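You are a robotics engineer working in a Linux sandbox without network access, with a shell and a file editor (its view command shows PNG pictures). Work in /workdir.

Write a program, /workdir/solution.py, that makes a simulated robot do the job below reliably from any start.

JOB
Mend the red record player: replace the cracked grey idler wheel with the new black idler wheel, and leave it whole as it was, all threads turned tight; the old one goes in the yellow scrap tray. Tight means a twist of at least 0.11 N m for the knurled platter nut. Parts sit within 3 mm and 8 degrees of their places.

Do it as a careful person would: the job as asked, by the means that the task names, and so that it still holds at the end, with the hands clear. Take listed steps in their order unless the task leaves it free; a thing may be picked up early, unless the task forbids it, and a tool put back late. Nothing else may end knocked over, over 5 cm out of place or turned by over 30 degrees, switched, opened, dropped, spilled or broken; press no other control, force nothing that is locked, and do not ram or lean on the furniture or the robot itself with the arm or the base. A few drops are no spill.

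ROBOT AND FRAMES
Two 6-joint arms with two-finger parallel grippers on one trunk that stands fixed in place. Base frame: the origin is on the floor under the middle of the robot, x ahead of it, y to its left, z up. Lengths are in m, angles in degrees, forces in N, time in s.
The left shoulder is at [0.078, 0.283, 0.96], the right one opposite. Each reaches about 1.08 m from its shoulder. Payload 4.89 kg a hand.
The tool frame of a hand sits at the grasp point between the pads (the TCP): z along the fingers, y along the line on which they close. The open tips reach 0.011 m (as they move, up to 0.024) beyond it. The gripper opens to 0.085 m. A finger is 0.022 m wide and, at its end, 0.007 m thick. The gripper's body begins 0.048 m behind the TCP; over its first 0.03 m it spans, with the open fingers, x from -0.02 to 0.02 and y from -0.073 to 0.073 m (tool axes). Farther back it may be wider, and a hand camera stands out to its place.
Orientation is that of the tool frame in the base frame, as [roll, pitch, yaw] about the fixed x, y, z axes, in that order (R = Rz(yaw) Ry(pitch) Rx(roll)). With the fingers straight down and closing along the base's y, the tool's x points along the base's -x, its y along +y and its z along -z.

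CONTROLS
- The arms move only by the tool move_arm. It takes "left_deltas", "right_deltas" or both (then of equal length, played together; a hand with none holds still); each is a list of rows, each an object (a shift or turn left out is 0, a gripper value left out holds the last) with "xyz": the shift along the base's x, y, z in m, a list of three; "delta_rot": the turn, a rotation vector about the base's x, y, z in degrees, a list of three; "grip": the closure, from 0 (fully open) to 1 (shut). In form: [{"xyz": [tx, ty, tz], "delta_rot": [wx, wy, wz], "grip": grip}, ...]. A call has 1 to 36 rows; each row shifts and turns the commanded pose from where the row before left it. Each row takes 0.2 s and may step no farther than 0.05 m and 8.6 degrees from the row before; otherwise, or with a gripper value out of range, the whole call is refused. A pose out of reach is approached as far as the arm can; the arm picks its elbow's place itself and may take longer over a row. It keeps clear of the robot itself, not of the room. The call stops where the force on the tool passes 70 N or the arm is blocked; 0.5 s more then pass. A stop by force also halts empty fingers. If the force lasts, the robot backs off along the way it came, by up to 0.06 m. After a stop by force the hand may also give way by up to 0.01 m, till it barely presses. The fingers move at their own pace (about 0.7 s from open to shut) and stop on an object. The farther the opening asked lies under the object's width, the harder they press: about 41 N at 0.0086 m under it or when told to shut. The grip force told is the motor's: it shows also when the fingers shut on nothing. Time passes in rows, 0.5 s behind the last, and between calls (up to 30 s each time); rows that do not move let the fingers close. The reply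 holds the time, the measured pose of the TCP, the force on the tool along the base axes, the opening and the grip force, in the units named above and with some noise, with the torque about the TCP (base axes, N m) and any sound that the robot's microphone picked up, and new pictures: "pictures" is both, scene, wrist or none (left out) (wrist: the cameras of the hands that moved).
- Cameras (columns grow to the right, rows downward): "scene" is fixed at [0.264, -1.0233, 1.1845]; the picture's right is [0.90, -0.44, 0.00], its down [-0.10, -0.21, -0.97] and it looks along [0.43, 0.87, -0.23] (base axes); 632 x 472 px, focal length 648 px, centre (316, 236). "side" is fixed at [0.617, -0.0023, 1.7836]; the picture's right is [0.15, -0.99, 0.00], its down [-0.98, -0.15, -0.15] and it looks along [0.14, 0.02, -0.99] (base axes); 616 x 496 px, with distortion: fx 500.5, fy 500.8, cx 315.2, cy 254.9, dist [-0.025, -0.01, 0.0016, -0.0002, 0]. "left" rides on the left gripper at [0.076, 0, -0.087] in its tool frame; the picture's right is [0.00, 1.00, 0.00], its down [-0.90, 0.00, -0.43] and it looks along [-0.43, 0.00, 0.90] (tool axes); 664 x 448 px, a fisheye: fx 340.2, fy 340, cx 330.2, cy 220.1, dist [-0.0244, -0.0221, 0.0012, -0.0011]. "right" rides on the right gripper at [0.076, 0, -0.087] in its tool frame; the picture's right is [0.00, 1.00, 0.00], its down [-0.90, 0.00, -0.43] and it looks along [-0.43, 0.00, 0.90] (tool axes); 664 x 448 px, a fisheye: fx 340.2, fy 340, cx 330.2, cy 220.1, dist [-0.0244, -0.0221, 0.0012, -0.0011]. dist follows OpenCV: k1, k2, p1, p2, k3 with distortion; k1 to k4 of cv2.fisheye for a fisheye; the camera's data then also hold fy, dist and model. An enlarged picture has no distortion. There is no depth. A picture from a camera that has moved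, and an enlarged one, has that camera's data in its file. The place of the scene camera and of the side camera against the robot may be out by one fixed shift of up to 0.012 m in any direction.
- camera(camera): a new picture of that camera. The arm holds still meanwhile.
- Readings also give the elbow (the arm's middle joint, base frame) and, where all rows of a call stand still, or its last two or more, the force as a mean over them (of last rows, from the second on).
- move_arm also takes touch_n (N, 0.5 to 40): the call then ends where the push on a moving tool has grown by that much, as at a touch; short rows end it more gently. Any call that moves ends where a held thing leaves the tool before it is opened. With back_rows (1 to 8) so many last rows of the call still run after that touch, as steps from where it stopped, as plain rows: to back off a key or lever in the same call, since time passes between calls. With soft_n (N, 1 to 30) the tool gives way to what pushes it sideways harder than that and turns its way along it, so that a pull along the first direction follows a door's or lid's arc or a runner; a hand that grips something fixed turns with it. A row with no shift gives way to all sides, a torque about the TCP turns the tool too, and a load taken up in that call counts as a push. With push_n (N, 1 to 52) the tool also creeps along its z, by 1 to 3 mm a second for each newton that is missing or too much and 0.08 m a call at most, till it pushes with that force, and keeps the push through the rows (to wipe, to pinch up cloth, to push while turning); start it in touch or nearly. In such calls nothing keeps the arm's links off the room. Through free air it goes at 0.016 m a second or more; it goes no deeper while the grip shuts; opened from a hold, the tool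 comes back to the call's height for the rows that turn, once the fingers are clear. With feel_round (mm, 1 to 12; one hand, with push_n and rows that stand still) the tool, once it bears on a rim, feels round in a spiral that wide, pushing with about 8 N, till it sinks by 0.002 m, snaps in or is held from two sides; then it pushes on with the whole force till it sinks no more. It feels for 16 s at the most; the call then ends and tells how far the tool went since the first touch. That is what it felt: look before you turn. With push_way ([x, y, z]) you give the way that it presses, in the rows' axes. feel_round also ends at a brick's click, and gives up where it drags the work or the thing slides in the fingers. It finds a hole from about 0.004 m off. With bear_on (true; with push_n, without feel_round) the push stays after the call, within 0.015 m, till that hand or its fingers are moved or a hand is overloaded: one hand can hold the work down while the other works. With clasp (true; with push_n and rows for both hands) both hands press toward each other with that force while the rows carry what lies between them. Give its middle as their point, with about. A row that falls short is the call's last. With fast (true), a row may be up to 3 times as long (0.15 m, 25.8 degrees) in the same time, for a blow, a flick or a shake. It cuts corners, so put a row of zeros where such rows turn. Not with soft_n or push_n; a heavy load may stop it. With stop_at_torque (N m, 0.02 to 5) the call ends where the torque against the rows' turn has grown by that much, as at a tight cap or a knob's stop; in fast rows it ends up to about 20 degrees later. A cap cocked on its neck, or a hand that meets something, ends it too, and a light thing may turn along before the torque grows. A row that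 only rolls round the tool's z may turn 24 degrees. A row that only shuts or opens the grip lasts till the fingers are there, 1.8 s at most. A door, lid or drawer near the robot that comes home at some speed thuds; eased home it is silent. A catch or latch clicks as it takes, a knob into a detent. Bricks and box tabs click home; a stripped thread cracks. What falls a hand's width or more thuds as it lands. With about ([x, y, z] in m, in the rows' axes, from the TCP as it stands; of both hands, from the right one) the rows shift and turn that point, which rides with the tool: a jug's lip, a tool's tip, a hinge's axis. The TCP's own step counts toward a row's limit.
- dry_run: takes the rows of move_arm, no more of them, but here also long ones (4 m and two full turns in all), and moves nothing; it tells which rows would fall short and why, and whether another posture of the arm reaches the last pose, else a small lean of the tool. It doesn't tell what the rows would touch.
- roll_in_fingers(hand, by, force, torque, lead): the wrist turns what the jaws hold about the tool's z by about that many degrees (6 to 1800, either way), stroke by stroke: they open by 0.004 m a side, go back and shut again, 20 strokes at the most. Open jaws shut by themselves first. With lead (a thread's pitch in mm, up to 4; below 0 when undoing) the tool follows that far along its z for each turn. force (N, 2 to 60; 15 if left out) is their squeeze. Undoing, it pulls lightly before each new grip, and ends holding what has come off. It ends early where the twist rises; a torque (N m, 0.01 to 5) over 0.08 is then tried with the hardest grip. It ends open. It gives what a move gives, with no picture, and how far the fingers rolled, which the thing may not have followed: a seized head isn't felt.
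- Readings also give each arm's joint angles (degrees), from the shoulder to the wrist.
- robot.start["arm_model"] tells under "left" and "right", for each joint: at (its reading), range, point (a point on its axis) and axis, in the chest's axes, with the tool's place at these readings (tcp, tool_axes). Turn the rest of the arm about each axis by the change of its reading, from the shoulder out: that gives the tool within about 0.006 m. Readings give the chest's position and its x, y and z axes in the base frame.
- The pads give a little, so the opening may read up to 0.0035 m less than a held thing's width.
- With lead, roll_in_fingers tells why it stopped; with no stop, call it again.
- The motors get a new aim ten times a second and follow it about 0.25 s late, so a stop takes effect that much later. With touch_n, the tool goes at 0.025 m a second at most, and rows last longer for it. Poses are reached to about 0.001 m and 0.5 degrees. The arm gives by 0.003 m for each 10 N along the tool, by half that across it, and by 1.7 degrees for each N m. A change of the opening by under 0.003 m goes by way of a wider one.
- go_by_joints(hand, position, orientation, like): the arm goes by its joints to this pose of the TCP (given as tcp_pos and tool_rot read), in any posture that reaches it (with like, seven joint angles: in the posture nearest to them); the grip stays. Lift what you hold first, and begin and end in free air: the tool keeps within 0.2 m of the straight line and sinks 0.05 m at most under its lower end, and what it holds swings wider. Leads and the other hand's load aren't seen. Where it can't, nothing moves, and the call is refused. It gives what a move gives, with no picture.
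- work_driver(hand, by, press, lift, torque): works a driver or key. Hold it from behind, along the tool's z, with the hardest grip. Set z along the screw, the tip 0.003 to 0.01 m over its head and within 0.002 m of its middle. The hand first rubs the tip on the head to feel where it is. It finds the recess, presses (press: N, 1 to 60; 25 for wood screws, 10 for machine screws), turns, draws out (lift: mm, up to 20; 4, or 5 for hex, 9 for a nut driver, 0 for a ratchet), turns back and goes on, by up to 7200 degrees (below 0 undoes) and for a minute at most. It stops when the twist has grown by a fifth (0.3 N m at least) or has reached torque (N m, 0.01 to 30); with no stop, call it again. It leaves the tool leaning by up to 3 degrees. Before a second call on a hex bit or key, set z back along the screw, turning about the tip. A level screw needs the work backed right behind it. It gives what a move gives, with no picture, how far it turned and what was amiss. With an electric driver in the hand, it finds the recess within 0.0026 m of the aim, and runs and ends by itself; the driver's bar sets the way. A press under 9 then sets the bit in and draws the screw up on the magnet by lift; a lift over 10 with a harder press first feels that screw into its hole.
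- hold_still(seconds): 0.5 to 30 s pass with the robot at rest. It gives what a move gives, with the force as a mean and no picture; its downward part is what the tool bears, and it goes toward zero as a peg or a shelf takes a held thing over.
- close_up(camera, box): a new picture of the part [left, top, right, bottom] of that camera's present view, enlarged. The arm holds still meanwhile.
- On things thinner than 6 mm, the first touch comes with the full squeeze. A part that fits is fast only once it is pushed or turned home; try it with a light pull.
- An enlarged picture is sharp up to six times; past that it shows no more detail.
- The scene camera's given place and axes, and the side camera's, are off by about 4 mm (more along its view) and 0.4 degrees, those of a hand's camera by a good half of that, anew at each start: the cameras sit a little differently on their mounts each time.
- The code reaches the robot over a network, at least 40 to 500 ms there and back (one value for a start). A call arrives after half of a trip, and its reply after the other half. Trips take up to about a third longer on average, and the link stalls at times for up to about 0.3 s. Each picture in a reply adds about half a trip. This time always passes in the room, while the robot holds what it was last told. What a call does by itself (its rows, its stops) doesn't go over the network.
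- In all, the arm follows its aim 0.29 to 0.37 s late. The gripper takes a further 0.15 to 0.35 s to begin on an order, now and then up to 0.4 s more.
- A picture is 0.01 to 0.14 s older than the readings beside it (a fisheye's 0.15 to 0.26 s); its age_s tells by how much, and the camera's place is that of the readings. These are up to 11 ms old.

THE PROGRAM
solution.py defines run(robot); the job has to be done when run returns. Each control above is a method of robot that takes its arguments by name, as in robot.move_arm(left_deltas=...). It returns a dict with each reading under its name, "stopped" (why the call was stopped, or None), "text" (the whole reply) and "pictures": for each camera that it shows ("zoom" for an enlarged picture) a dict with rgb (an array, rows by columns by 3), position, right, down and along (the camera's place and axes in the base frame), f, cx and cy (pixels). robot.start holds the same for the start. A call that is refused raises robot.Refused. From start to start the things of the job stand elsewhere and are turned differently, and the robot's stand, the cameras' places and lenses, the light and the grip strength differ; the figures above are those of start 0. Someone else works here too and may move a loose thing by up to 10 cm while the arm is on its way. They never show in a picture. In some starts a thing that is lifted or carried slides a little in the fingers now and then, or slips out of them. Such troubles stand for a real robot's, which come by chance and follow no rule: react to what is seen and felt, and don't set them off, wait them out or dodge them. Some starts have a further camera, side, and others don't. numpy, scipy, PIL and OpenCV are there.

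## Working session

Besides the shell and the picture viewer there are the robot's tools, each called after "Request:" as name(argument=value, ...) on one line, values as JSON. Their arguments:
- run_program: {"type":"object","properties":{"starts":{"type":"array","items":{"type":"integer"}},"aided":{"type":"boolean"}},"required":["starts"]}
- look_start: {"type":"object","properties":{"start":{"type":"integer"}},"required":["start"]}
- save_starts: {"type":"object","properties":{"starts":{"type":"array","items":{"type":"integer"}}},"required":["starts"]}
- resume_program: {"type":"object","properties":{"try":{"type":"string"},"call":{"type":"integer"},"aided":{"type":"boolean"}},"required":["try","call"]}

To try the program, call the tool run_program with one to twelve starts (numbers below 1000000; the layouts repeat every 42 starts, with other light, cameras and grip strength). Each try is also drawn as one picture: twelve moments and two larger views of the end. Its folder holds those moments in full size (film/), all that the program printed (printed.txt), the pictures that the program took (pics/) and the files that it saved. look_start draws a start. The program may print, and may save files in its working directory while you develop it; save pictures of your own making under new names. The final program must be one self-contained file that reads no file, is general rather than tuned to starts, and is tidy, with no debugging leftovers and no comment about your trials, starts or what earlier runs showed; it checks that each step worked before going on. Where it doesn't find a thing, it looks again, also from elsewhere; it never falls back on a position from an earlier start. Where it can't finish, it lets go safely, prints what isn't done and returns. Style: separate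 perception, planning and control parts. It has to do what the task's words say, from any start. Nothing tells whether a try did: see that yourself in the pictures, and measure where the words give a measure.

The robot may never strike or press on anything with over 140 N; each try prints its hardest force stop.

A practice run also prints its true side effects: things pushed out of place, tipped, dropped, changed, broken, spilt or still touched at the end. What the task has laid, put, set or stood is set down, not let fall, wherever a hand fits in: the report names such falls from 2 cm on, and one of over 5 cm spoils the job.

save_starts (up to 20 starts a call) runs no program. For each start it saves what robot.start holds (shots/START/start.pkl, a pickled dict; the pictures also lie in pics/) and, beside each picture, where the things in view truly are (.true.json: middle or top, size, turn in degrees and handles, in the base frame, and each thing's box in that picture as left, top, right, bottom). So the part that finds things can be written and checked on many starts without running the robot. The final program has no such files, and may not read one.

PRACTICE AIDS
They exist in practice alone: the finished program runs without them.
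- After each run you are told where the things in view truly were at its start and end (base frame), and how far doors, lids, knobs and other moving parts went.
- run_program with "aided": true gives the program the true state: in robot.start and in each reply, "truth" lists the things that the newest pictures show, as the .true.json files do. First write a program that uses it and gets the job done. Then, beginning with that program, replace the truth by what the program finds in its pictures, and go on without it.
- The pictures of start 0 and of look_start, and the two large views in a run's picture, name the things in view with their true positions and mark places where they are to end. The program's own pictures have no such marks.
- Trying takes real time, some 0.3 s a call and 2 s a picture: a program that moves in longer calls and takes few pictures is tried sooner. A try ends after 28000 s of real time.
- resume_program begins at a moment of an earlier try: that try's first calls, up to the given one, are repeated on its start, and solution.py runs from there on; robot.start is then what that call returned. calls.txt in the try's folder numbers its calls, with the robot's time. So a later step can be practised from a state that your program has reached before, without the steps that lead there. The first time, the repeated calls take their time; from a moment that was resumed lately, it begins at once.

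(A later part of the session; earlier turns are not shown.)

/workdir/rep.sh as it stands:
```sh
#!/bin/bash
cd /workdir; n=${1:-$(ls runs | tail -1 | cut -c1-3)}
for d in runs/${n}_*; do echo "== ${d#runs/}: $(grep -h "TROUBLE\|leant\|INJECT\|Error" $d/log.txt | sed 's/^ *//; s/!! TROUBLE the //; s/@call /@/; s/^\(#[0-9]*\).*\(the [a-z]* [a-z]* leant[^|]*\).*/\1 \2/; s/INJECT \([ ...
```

Request:
run_program(starts=[0,5,2,12,18,27], aided=true)

```text
start 0: the program ran to its end; ended at 642 s after 271 calls; force stops 0; side effects: none; picture: runs/027_start0/film.png
truly, at the start (base frame, m): red record player middle [0.819, 0.198, 0.78], turned -48.0 degrees; black idler wheel middle [0.94, -0.222, 0.734], turned -83.0 degrees; record platter middle [0.798, 0.222, 0.802], turned -48.0 degrees; knurled platter nut middle [0.798, 0.222, 0.828], turned -48.0 degrees; player scrap top [0.696, -0.094, 0.734], turned -92.0 degrees; yellow scrap tray middle [0.696, -0.094, 0.744], turned -92.0 degrees; new spares board middle [0.841, -0.071, 0.734], turned -88.0 degrees
truly, at the end (base frame, m): red record player middle [0.819, 0.198, 0.78], turned -48.0 degrees; black idler wheel middle [0.795, 0.163, 0.787], turned -79.0 degrees; record platter middle [0.797, 0.222, 0.802], turned -47.0 degrees; knurled platter nut middle [0.798, 0.222, 0.828], turned 108.0 degrees; cracked grey idler wheel middle [0.697, -0.097, 0.738], turned -129.0 degrees; player scrap top [0.696, -0.094, 0.734], turned -92.0 degrees

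start 5: the program ran to its end; ended at 601 s after 280 calls; force stops 0; side effects: none; picture: runs/027_start5/film.png
truly, at the start (base frame, m): red record player middle [0.818, 0.167, 0.78], turned -80.0 degrees; black idler wheel middle [0.956, -0.163, 0.742], turned -101.0 degrees; record platter middle [0.812, 0.199, 0.802], turned -80.0 degrees; knurled platter nut middle [0.812, 0.199, 0.828], turned -80.0 degrees; player scrap top [0.732, -0.154, 0.734], turned -111.0 degrees; yellow scrap tray middle [0.732, -0.154, 0.744], turned -111.0 degrees
truly, at the end (base frame, m): red record player middle [0.818, 0.167, 0.78], turned -80.0 degrees; black idler wheel middle [0.779, 0.151, 0.787], turned -81.0 degrees; record platter middle [0.812, 0.199, 0.802], turned -80.0 degrees; knurled platter nut middle [0.813, 0.199, 0.828], turned 91.0 degrees; cracked grey idler wheel middle [0.735, -0.156, 0.738], turned -130.0 degrees; player scrap top [0.732, -0.154, 0.734], turned -111.0 degrees; yellow scrap tray middle [0.732, -0.154, 0.744], turned -111.0 degrees

start 2: the program ran to its end; ended at 588 s after 277 calls; force stops 0; side effects: none; picture: runs/027_start2/film.png
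truly, at the start (base frame, m): red record player middle [0.877, 0.137, 0.78], turned -46.0 degrees; black idler wheel middle [0.967, -0.117, 0.734], turned -116.0 degrees; record platter middle [0.855, 0.16, 0.802], turned -46.0 degrees; knurled platter nut middle [0.855, 0.16, 0.828], turned -46.0 degrees; player scrap top [0.767, -0.233, 0.734], turned -113.0 degrees; yellow scrap tray middle [0.767, -0.233, 0.744], turned -113.0 degrees
truly, at the end (base frame, m): red record player middle [0.877, 0.138, 0.78], turned -47.0 degrees; black idler wheel middle [0.853, 0.103, 0.787], turned -109.0 degrees; record platter middle [0.856, 0.161, 0.802], turned -47.0 degrees; knurled platter nut middle [0.855, 0.161, 0.828], turned 108.0 degrees; cracked grey idler wheel middle [0.771, -0.242, 0.738], turned -137.0 degrees; player scrap top [0.767, -0.233, 0.734], turned -114.0 degrees; yellow scrap tray middle [0.767, -0.233, 0.744], turned -114.0 degrees

start 12: the program ran to its end; ended at 889 s after 433 calls; force stops 0; side effects: none; picture: runs/027_start12/film.png
truly, at the start (base frame, m): red record player middle [0.797, 0.117, 0.78], turned -72.0 degrees; black idler wheel middle [0.928, -0.092, 0.734], turned 10.0 degrees; record platter middle [0.787, 0.147, 0.802], turned -72.0 degrees; knurled platter nut middle [0.787, 0.147, 0.828], turned -72.0 degrees; player scrap top [0.704, -0.202, 0.734], turned -64.0 degrees; yellow scrap tray middle [0.704, -0.202, 0.744], turned -64.0 degrees
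truly, at the end (base frame, m): 
Stopped: the idler cap is not in sight. Not done: press on the idler cap; put on the platter; start the platter nut on its thread; turn the platter nut tight.

start 18: the program ran to its end; ended at 621 s after 271 calls; force stops 0; side effects: none; picture: runs/027_start18/film.png
truly, at the start (base frame, m): red record player middle [0.869, 0.094, 0.78], turned -96.0 degrees; black idler wheel middle [1.04, -0.162, 0.734], turned 163.0 degrees; record platter middle [0.872, 0.126, 0.802], turned -96.0 degrees; knurled platter nut middle [0.872, 0.126, 0.828], turned -96.0 degrees; player scrap top [0.772, -0.241, 0.734], turned -102.0 degrees; yellow scrap tray middle [0.772, -0.241, 0.744], turned -102.0 degrees
truly, at the end (base frame, m): red record player middle [0.869, 0.094, 0.78], turned -96.0 degrees; black idler wheel middle [0.827, 0.089, 0.787], turned 170.0 degrees; record platter middle [0.872, 0.127, 0.802], turned -96.0 degrees; knurled platter nut middle [0.872, 0.126, 0.828], turned 37.0 degrees; cracked grey idler wheel middle [0.778, -0.249, 0.738], turned -134.0 degrees; player scrap top [0.772, -0.241, 0.734], turned -102.0 degrees; yellow scrap tray middle [0.772, -0.241, 0.744], turned -102.0 degrees

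start 27: the program ran to its end; ended at 733 s after 291 calls; force stops 0; side effects: none; picture: runs/027_start27/film.png
truly, at the start (base frame, m): red record player middle [0.913, 0.291, 0.78], turned -79.0 degrees; black idler wheel middle [1.021, -0.122, 0.743], turned 71.0 degrees; record platter middle [0.906, 0.322, 0.802], turned -79.0 degrees; knurled platter nut middle [0.906, 0.322, 0.828], turned -79.0 degrees; player scrap top [0.79, -0.038, 0.734], turned -98.0 degrees; yellow scrap tray middle [0.79, -0.038, 0.744], turned -98.0 degrees
truly, at the end (base frame, m): red record player middle [0.912, 0.291, 0.78], turned -78.0 degrees; black idler wheel middle [0.873, 0.274, 0.787], turned 105.0 degrees; record platter middle [0.906, 0.322, 0.802], turned -79.0 degrees; knurled platter nut middle [0.906, 0.322, 0.828], turned 73.0 degrees; cracked grey idler wheel middle [0.793, -0.041, 0.738], turned -124.0 degrees; player scrap top [0.79, -0.038, 0.734], turned -98.0 degrees
```

```bash
cd /workdir; ls; ./rep.sh 027; wc -l src/*
```

```text
__pycache__
build.sh
dev0.py
dev1.py
dev2.py
e.py
flip.py
hook.py
inj.sh
inject.py
lint.py
m.png
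m_scene.png
mont.py
ov.py
pics
rep.sh
runs
shots
show.sh
solution.py
solution_023.py
src
src_bak021
src_bak023
src_bak024
start0
sub.py
t_cap.py
t_cap2.py
t_coarse.py
t_eval.py
t_fine.py
t_looks.py
t_neg.py
t_plan.py
t_radii.py
t_reach.py
t_rec.py
t_show.py
t_u2.py
t_under.py
t_urad.py
t_wall.py
t_wrist.py
t_wrist2.py
truth.py
xlib.py
== 027_start0: idler cap could not be turned over @136;platter nut lay upside down @215;
== 027_start12: platter slipped out of the fingers @109;black idler wheel is not where it was @180;idler cap could not be turned over @220;idler cap is not where it was @223;idler cap is not in sight @289;idler cap is not where it was @299;idler cap is not in sight @366;idler cap is not in sight @432;
== 027_start18: idler cap could not be turned over @136;platter nut lay upside down @213;
== 027_start2: idler cap could not be turned over @137;platter nut lay upside down @219;
== 027_start27: idler cap could not be turned over @135;black idler wheel is not where it was @153;platter nut lay upside down @234;
== 027_start5: platter nut could not be turned over @100;idler cap could not be turned over @134;platter nut is not where it was @197;platter nut lay upside down @223;
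   52 src/10_head.py
  106 src/20_things.py
  329 src/30_perception.py
  351 src/40_planning.py
  139 src/50_control.py
  489 src/60_job.py
 1466 total
```

```bash
cd /workdir; cat src/10_head.py src/20_things.py src/30_perception.py
```

```text
"""Replace the idler wheel of the red record player.

The left hand does the repair: nut off, platter off, cap off, worn wheel into the
scrap tray, new wheel on, then cap, platter and nut back. The right hand brings the
new wheel within its reach. The file has four parts: what is known about the things,
perception, planning and control; the job itself comes last.
"""
from dataclasses import dataclass, field, replace
from itertools import chain, product

import cv2
import numpy as np
from scipy.optimize import least_squares
from scipy.spatial.transform import Rotation

UP = np.array([0.0, 0.0, 1.0])


def unit(v):
    return np.asarray(v, float) / np.linalg.norm(v)


def at_height(point, z):
    return np.array([point[0], point[1], z])


def heading(degrees):
    return np.array([np.cos(np.radians(degrees)), np.sin(np.radians(degrees)), 0.0])


def leaning(direction, degrees):
    """The vertical, tipped back so that fingers set against it point out along the direction."""
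    return UP * np.cos(np.radians(degrees)) - heading(direction) * np.sin(np.radians(degrees))


def bearing(v):
    return float(np.degrees(np.arctan2(v[1], v[0])))


def angle_between(a, b):
    return float(np.degrees(np.arccos(np.clip(unit(a) @ unit(b), -1.0, 1.0))))


def flat_distance(a, b):
    return float(np.hypot(a[0] - b[0], a[1] - b[1]))


def across(axis):
    """Two unit vectors square to the axis and to each other."""
    u = unit(np.cross([0.0, 1.0, 0.0] if abs(axis[1]) < 0.9 else [1.0, 0.0, 0.0], axis))
    return u, np.cross(axis, u)


# =============================================================================
# The things: sizes in metres, heights above the bench
# =============================================================================

@dataclass(frozen=True)
class Ring:
    """A circular edge of a part. side tells which half of it a camera sees well."""
    radius: float
    depth: float = 0.0
    side: str = 'all'


@dataclass(frozen=True)
class Part:
    name: str
    radius: float
    height: float
    width: float    # between the pads
    bite: float     # how far below its top the fingertips go
    seat: float     # height of its top when it is mounted
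    entry: float    # how far above its seat it meets the pin or spindle
    rings: tuple
    weight: float = 0.0
    underside: tuple = ()   # its rings when it lies upside down; the first shows only then


NUT = Part('platter nut', 0.013, 0.013, 0.0255, 0.0100, 0.105, 0.008,
           (Ring(0.01263), Ring(0.0045)), underside=(Ring(0.00775), Ring(0.0053), Ring(0.01263, 0.003)))
PLATTER = Part('platter', 0.085, 0.037, 0.0376, 0.0115, 0.091, 0.045,
               (Ring(0.0188), Ring(0.0045)), weight=3.7)
CAP = Part('idler cap', 0.008, 0.010, 0.016, 0.0078, 0.072, 0.007,
           (Ring(0.00795, 0.00135), Ring(0.0070, 0.0, 'near'), Ring(0.00795, 0.0100, 'near')),
           underside=(Ring(0.0033, 0.0016), Ring(0.00795), Ring(0.00795, 0.00865, 'near')))
OLD_WHEEL = Part('grey idler wheel', 0.022, 0.009, 0.044, 0.0080, 0.061, 0.017,
                 (Ring(0.0160), Ring(0.0045), Ring(0.0219, 0.0003, 'far')))
NEW_WHEEL = replace(OLD_WHEEL, name='black idler wheel', rings=(Ring(0.01573), *OLD_WHEEL.rings[1:]))

PLATTER_MAT = Ring(0.0825, 0.0137)
THREAD_PITCH = 0.00125
NOMINAL_BENCH_HEIGHT = 0.73
BOARD_HEIGHT = 0.009
TRAY_HALF, TRAY_HEIGHT, TRAY_FLOOR = np.array([0.065, 0.055]), 0.028, 0.004

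# The player, in axes along its edges that start at the spindle.
DECK_HEIGHT = 0.046
DECK_CENTRE, DECK_HALF = np.array([0.0325, 0.0]), np.array([0.1285, 0.100])
IDLER_PIN = np.array([0.042, -0.042])
PLAYER_BLOCKS = (  # centre, half sizes, rounding, top
    ((0.032, 0.0), (0.135, 0.108), 0.0, DECK_HEIGHT),   # case
    ((0.126, 0.005), (0.016, 0.082), 0.0, 0.100),       # tone arm
    ((0.098, -0.082), (0.0, 0.0), 0.012, 0.058),        # speed knob
    ((0.047, -0.0165), (0.0, 0.0), 0.003, 0.063),       # motor shaft
    ((0.042, -0.042), (0.0, 0.0), 0.003, 0.068),        # idler pin
    ((0.0, 0.0), (0.0, 0.0), 0.009, 0.056),             # spindle collar
    ((0.0, 0.0), (0.0, 0.0), 0.004, 0.100),             # spindle
)


@dataclass
class Pose:
    """Where a round part is: the middle of its top face and that face's normal."""
    top: np.ndarray
    axis: np.ndarray = field(default_factory=UP.copy)
    upside_down: bool = False

    @property
    def tilt(self):
        return angle_between(self.axis, UP)

    def shifted(self, by):
        return Pose(self.top + by, self.axis)


@dataclass
class Frame:
    """A pose of the tool."""
    position: np.ndarray
    rotation: Rotation

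    def shifted(self, by):
        return Frame(self.position + by, self.rotation)

    def to_base(self, pose):
        return Pose(self.position + self.rotation.apply(pose.top), self.rotation.apply(pose.axis))

    def to_tool(self, pose):
        back = self.rotation.inv()
        return Pose(back.apply(pose.top - self.position), back.apply(pose.axis))


@dataclass
class Layout:
    """Axes on the bench: those of the player or of the tray."""
    origin: np.ndarray
    yaw: float

    def point(self, local, z=0.0):
        local = np.asarray(local, float)
        flat = local[..., :1] * heading(self.yaw) + local[..., 1:] * heading(self.yaw + 90)
        return at_height(self.origin, z) + flat

    def local(self, points):
        offset = np.asarray(points)[..., :2] - self.origin[:2]
        return offset @ np.array([heading(self.yaw)[:2], heading(self.yaw + 90)[:2]]).T


# =============================================================================
# Perception
# =============================================================================

MIN_SUPPORT = 0.68


class View:
    """A picture with its camera. trim corrects the camera's place and axes, in its own axes."""

    def __init__(self, picture, trim=np.zeros(6)):
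        self.picture = picture
        self.rgb = np.ascontiguousarray(picture['rgb'])
        told = Rotation.from_matrix(np.array([picture[k] for k in ('right', 'down', 'along')], float).T)
        self.position = np.array(picture['position'], float) + told.apply(trim[:3])
        self.axes = (told * Rotation.from_rotvec(trim[3:])).as_matrix()
        self.focal = np.array([picture['f'], picture.get('fy', picture['f'])], float)
        self.centre = np.array([picture['cx'], picture['cy']], float)
        self.fisheye = picture['dist'] if picture.get('model') == 'fisheye' else None

    def project_local(self, local):
        xy, z = local[..., :2], local[..., 2:]
        if self.fisheye is None:
            flat, ahead = xy / np.maximum(z, 1e-6), z > 0
        else:
            r = np.linalg.norm(xy, axis=-1, keepdims=True) + 1e-12
            angle = np.arctan2(r, z)
            flat = xy / r * angle * np.polyval([*self.fisheye[::-1], 1.0], angle ** 2)
            ahead = angle < 0.97
        return np.where(ahead, flat * self.focal + self.centre, -1e4)

    def project(self, points):
        return self.project_local((np.asarray(points, float) - self.position) @ self.axes)

    def shows(self, points):
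        pixels = self.project(points)
        return np.all((pixels >= 1) & (pixels <= np.array(self.rgb.shape[1::-1]) - 2), axis=-1)

    def sample(self, points):
        """The colours at a two-dimensional array of points; black outside the picture."""
        pixels = self.project(points).astype(np.float32)
        return cv2.remap(self.rgb.astype(np.float32), pixels[..., 0], pixels[..., 1], cv2.INTER_LINEAR)

    def pixel_size(self, point):
        return float(np.linalg.norm(point - self.position) / self.focal[0])


def plane_grid(centre, axis, half, step):
    u, v = across(axis)
    ticks = np.arange(-round(half / step), round(half / step) + 1) * step
    return centre + ticks[None, :, None] * u + ticks[:, None, None] * v


def ring_directions(view, pose, ring, count):
    """Outward directions along the stretch of a ring that the camera sees."""
    u, v = across(pose.axis)
    angles = np.linspace(0, 2 * np.pi, count, endpoint=False)[:, None]
    out = np.cos(angles) * u + np.sin(angles) * v
    to_camera = view.position - pose.top
    facing = out @ unit(to_camera - (to_camera @ pose.axis) * pose.axis + 1e-9 * u)
    return out[{'all': facing > -2, 'near': facing > 0.3, 'far': facing < 0.1}[ring.side]]


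def ring_map(view, rings, pose, half, step):
    """How well the rings match the picture's edges, for each place around a pose."""
    grid = plane_grid(pose.top, pose.axis, half + max(r.radius for r in rings) + 2 * step, step)
    basis = np.array(across(pose.axis)).T
    blur = max(1.0, 0.7 * view.pixel_size(pose.top) / step)
    total, weight, fields = 0.0, 0.0, {}
    for ring in rings:
        if ring.depth not in fields:
            points = grid - ring.depth * pose.axis
            image = cv2.GaussianBlur(np.sqrt(view.sample(points) + 4.0), (0, 0), blur)
            gx, gy = (cv2.Sobel(image, cv2.CV_32F, *order) / 8 for order in ((1, 0), (0, 1)))
            inside = cv2.erode(view.shows(points).astype(np.uint8), np.ones((7, 7), np.uint8))
            scale = inside / ((gx * gx + gy * gy).sum(2) + (0.25 / blur) ** 2)
            fields[ring.depth] = ((gx * gx - gy * gy).sum(2) * scale, (2 * gx * gy).sum(2) * scale)
        out = ring_directions(view, pose, ring, 720) @ basis
        size = int(np.ceil(ring.radius / step)) + 1
        cells = tuple(np.round(out[:, ::-1] * ring.radius / step).astype(int).T + size)
        share = np.sqrt(ring.radius)
        for layer, wanted in zip(fields[ring.depth], (out[:, 0] ** 2 - out[:, 1] ** 2, 2 * out[:, 0] * out[:, 1])):
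            kernel = np.zeros((2 * size + 1,) * 2, np.float32)
            np.add.at(kernel, cells, wanted * share)
            total = total + cv2.filter2D(layer.astype(np.float32), -1, kernel, borderType=cv2.BORDER_CONSTANT)
        weight += share * len(out)
    keep = round(half / step)
    window = (slice(len(grid) // 2 - keep, len(grid) // 2 + keep + 1),) * 2
    return total[window] / weight, grid[window]


def ring_peaks(view, rings, pose, half, step, count=1, allowed=None):
    """The best matches around a pose, as (score, pose); allowed tells which points may be taken."""
    score, grid = ring_map(view, rings, pose, half, step)
    if allowed:
        score[~allowed(grid)] = -1
    peaks = []
    for _ in range(count):
        cell = np.unravel_index(np.argmax(score), score.shape)
        peaks.append((float(score[cell]), Pose(grid[cell], pose.axis)))
        score[np.linalg.norm(grid - grid[cell], axis=-1) < rings[0].radius] = -1
    return peaks


def ring_edges(view, pose, ring, span):
    """The edge next to a ring, all round: rays in the camera's axes, offsets and contrasts."""
    out = ring_directions(view, pose, ring, 96)
    offsets = np.linspace(-span, span, 41)
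    points = pose.top - ring.depth * pose.axis + out[:, None] * (ring.radius + offsets)[None, :, None]
    spacing = offsets[1] - offsets[0]
    blur = max(0.00012, view.pixel_size(pose.top))
    image = cv2.GaussianBlur(view.sample(points) ** 0.8, (0, 1), blur / spacing, borderType=cv2.BORDER_REPLICATE)
    slope = np.linalg.norm(np.gradient(image, axis=1), axis=2) * blur / spacing
    crest = slope >= cv2.dilate(slope, np.ones((1, 3), np.uint8))
    best = np.argmax(crest * slope / (slope + 0.7) * np.exp(-0.7 * (offsets / span) ** 2), axis=1)
    rows = np.arange(len(out))
    edge = points[rows, best]
    shown = view.shows(edge)
    rays = (edge - view.position) @ view.axes
    return rays[shown], offsets[best][shown], slope[rows, best][shown]


def ring_support(view, rings, pose):
    """The share of the rings along which an edge is seen where the pose puts it."""
    slack = max(0.0003, 1.2 * view.pixel_size(pose.top))
    found = expected = 0.0
    for ring in rings:
        _, offsets, contrast = ring_edges(view, pose, ring, 4 * slack)
        found += np.sqrt(ring.radius) * np.sum((np.abs(offsets) <= slack) & (contrast > 0.8))
        expected += np.sqrt(ring.radius) * len(ring_directions(view, pose, ring, 96))
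    return found / expected


def edge_misfits(view, pose, ring, rays, span):
    """Softened distances of edge points from a ring, scaled so that a ring counts as one reading."""
    centre = pose.top - ring.depth * pose.axis
    rays = rays @ view.axes.T
    hits = view.position + rays * ((centre - view.position) @ pose.axis / (rays @ pose.axis))[:, None]
    soft = max(span / 4, view.pixel_size(centre))
    misses = (np.linalg.norm(hits - centre, axis=1) - ring.radius) / soft
    return np.sign(misses) * np.sqrt(np.log1p(misses ** 2)) * soft / max(0.0003, 2 * view.pixel_size(centre))


def fit_pose(pictures, trim, rings, start, rise=0.0, tilt=0.0, calibrate=False):
    """Fit a part's pose to its edges in the pictures; gives the pose, its support and the trim.

    rise (m) and tilt (degrees) are how far the start may be off along and against its
    axis. With calibrate, the camera's trim is fitted as well.
    """
    u, v = across(start.axis)
    spread = np.array([0.005, 0.005, rise, *[np.radians(tilt)] * 2, *[0.0025] * 3, *[0.004] * 3])
    spread[5:] *= calibrate
    free = spread > 0

    def unpack(x):
        p = np.zeros(len(spread))
        p[free] = x * spread[free]
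        pose = Pose(start.top + p[0] * u + p[1] * v + p[2] * start.axis, unit(start.axis + p[3] * u + p[4] * v))
        return pose, trim + p[5:]

    x = np.zeros(free.sum())
    fixed_views = [View(picture, trim) for picture in pictures]

    def views_with(new_trim):
        return [View(picture, new_trim) for picture in pictures] if calibrate else fixed_views

    for span in (0.002, 0.0012, 0.0008, 0.0008):
        pose, new_trim = unpack(x)
        edges = []
        for index, view in enumerate(views_with(new_trim)):
            for ring in rings:
                rays, _, contrast = ring_edges(view, pose, ring, max(span, 2.5 * view.pixel_size(pose.top)))
                edges.append((index, ring, rays[contrast > 0.8]))

        def misfits(y):
            pose, new_trim = unpack(y)
            views = views_with(new_trim)
            return np.concatenate([y, *(edge_misfits(views[i], pose, ring, rays, span) for i, ring, rays in edges)])

        x = least_squares(misfits, x, diff_step=1e-4, max_nfev=25).x
    pose, new_trim = unpack(x)
    return pose, min(ring_support(view, rings, pose) for view in views_with(new_trim)), new_trim


def calibrate_camera(pictures, trim, part, start, rise, tilt):
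    """Fit a part's pose and the camera's trim to pictures taken with the hand turned several ways."""
    sighted = [ring_peaks(View(picture, trim), part.rings, start, 0.012, 0.0004)[0][1] for picture in pictures]
    rays = [View(picture, trim).axes.T @ (pose.top - View(picture, trim).position)
            for picture, pose in zip(pictures, sighted)]

    def misses(x):
        top = start.top + [x[0], x[1], 0.0]
        views = [View(picture, trim + np.append(x[2:], np.zeros(3))) for picture in pictures]
        return np.concatenate([0.1 * x[2:], *(np.cross(unit(view.axes @ ray), top - view.position)
                                             for view, ray in zip(views, rays))])

    x = least_squares(misses, np.zeros(5), x_scale=0.001).x
    return fit_pose(pictures, trim + np.append(x[2:], np.zeros(3)), part.rings,
                    start.shifted([x[0], x[1], 0.0]), rise, tilt, calibrate=True)


def band_colour(view, pose, inner, outer, depth=0.0):
    out = ring_directions(view, pose, Ring(outer), 48)
    points = pose.top - depth * pose.axis + out[:, None] * np.linspace(inner, outer, 4)[None, :, None]
    return np.median(view.sample(points).reshape(-1, 3), axis=0) + 1.0


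def has_colours_of(part, view, pose):
    if part is PLATTER:
        mat = band_colour(view, pose, 0.024, 0.030, PLATTER_MAT.depth)
        return mat[1] < 1.12 * mat[0] and mat.max() < 1.6 * mat.min()
    if part is CAP:
        face, ground = band_colour(view, pose, 0.005, 0.0065), band_colour(view, pose, 0.012, 0.016)
        return face.max() < 1.4 * face.min() and face.min() > 0.8 * ground.min()
    face = band_colour(view, pose, 0.006, 0.011)
    brass = face[2] < 0.7 * face[0] or face[0] > 200
    if part is NUT:
        return brass
    tyre = band_colour(view, pose, 0.0172, 0.0205)
    if part is NEW_WHEEL:
        return brass and tyre[:2].sum() < 0.75 * face[:2].sum()
    return tyre[1:].sum() > 0.95 * face[1:].sum() and face[2] < 0.95 * face[0] and tyre[1] < 1.15 * tyre[0]


def either_way_up(view, part, fit):
    """The pose that fit gives for a part's rings, or for those of its underside if that is what shows."""
    pose = part.underside and fit(part.underside)
    if pose and ring_support(view, part.underside[:1], pose) > MIN_SUPPORT:
        return replace(pose, upside_down=True)
    return fit(part.rings)


def follow_part(picture, trim, part, expected, half, rise, tilt):
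    """The pose of a part that is near where it is expected in an enlarged picture, or None."""
    view = View(picture, trim)

    def fit(rings):
        _, start = ring_peaks(view, rings, expected, half, 0.0003)[0]
        pose, support, _ = fit_pose([picture], trim, rings, start, rise, tilt)
        return pose if support > MIN_SUPPORT else None

    return either_way_up(view, part, fit)


def best_fit(picture, trim, rings, guesses):
    """The pose at which rings fit best, starting from guesses that may be tilted wrongly, or None."""
    view = View(picture, trim)
    starts = [ring_peaks(view, rings, guess, 0.010, 0.0005)[0][1] for guess in guesses]
    pose, support, _ = max((fit_pose([picture], trim, rings, start, 0.004, 8.0) for start in starts),
                           key=lambda fit: fit[1] - 0.002 * angle_between(fit[0].axis, guesses[0].axis))
    return pose if support > MIN_SUPPORT else None


def recognise_part(picture, trim, part, guess):
    """The pose of a part, flat or tilted, if the enlarged picture shows that part and no other; else None."""
    view = View(picture, trim)
    guesses = [guess, *(Pose(guess.top, leaning(direction, 18)) for direction in range(0, 360, 60))]
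    pose = either_way_up(view, part, lambda rings: best_fit(picture, trim, rings, guesses))
    return pose if pose and has_colours_of(part, view, pose) else None


def find_held_part(picture, trim, part, expected, closing):
    """The pose of a part between the pads, where it can slide, and turn about the closing line; or None."""
    turns = [Rotation.from_rotvec(tilt * closing, degrees=True) for tilt in (0, -12, 12, -24, 24)]
    pose = best_fit(picture, trim, part.rings, [Pose(expected.top, turn.apply(expected.axis)) for turn in turns])
    return Pose(pose.top, expected.axis) if pose and angle_between(pose.axis, expected.axis) < 3 else pose


def spot_candidates(view, part, heights, may_hold):
    """Places in a wide picture where a part may lie with its top at one of these heights, best first."""
    rings = (PLATTER_MAT, part.rings[0]) if part is PLATTER else part.rings
    found = []
    for z in heights:
        ahead = view.position + view.axes[:, 2] * (z - view.position[2]) / view.axes[2, 2]
        half = min(0.32, 1.1 * (view.position[2] - z))
        step = 0.0015 if part is PLATTER else 0.001
        peaks = ring_peaks(view, rings, Pose(ahead), half, step, 12, lambda points: may_hold(part, points))
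        found += [(score, pose) for score, pose in peaks if score > 0.2 and has_colours_of(part, view, pose)]
    kept = []
    for _, pose in sorted(found, key=lambda peak: -peak[0]):
        if all(np.linalg.norm(view.project(pose.top) - view.project(other.top)) > 8 for other in kept):
            kept.append(pose)
    return kept


def find_player_yaw(view, spindle, level):
    """The turn at which the pale deck's outline, set against its dark case, fits best."""
    along = np.linspace(-0.95, 0.95, 40)
    outline = np.concatenate([np.stack([along, np.full(40, s)], 1)[:, ::order] for s in (-1, 1) for order in (1, -1)])
    outward = np.where(np.abs(outline) == 1, outline, 0.0)
    edge = DECK_CENTRE + outline * DECK_HALF
    yaws = np.arange(-180.0, 180.0)
    inner, outer = (view.sample(np.array([Layout(spindle, yaw).point(edge + gap * outward, level + DECK_HEIGHT)
                                          for yaw in yaws])) + 10.0 for gap in (-0.005, 0.004))
    pale = inner[..., 1] < 1.15 * inner[..., 0]
    score = (np.clip(np.log(inner[..., 1] / outer[..., 1]), 0.0, 0.6) * pale).mean(1)
    return float(yaws[np.argmax(score)])


def find_tray(view, level):
    """The tray's middle and turn, from its yellow outline, or None."""
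    step, z = 0.002, level + TRAY_HEIGHT / 2
    grid = plane_grid(at_height(view.position + [0.1, 0.0, 0.0], z), UP, 0.4, step)
    red, green, blue = np.moveaxis(view.sample(grid) + 1.0, -1, 0)
    yellow = ((np.minimum(red, green) - blue) / np.maximum(red, green) > 0.42) & (green > 0.62 * red)
    yellow = cv2.morphologyEx(yellow.astype(np.uint8), cv2.MORPH_CLOSE, np.ones((3, 3), np.uint8))
    for contour in sorted(cv2.findContours(yellow, cv2.RETR_EXTERNAL, cv2.CHAIN_APPROX_SIMPLE)[0],
                          key=lambda c: -cv2.contourArea(cv2.convexHull(c)))[:3]:
        corners = cv2.boxPoints(cv2.minAreaRect(contour)) * step @ np.array(across(UP)) + grid[0, 0]
        centre = corners.mean(0)
        parallax = (centre - view.position) / (view.position[2] - z) * TRAY_HEIGHT * [1, 1, 0]
        sides = [corners[1] - corners[0], corners[2] - corners[1]]
        sizes = [np.linalg.norm(side) - abs(parallax @ unit(side + 1e-9)) for side in sides]
        if np.all(np.abs(np.sort(sizes)[::-1] - 2 * TRAY_HALF) < 0.014):
            return Layout(centre, bearing(sides[int(np.argmax(sizes))]))
    return None


def bare_bench(view, points):
    """Which points of a grid on the bench are seen to be its bare green mat."""
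    red, green, _ = np.moveaxis(cv2.blur(view.rgb, (3, 3)).astype(np.float32) + 3.0, -1, 0)
    greenness = np.log(green / red)[green > 30]
    if np.sum(greenness > 0.1) < 500:
        return np.zeros(points.shape[:2], bool)
    limit = np.median(greenness[greenness > 0.1]) * 0.45
    red, green, _ = np.moveaxis(view.sample(points) + 3.0, -1, 0)
    return (np.log(green / red) > limit) & (green > 30)
```

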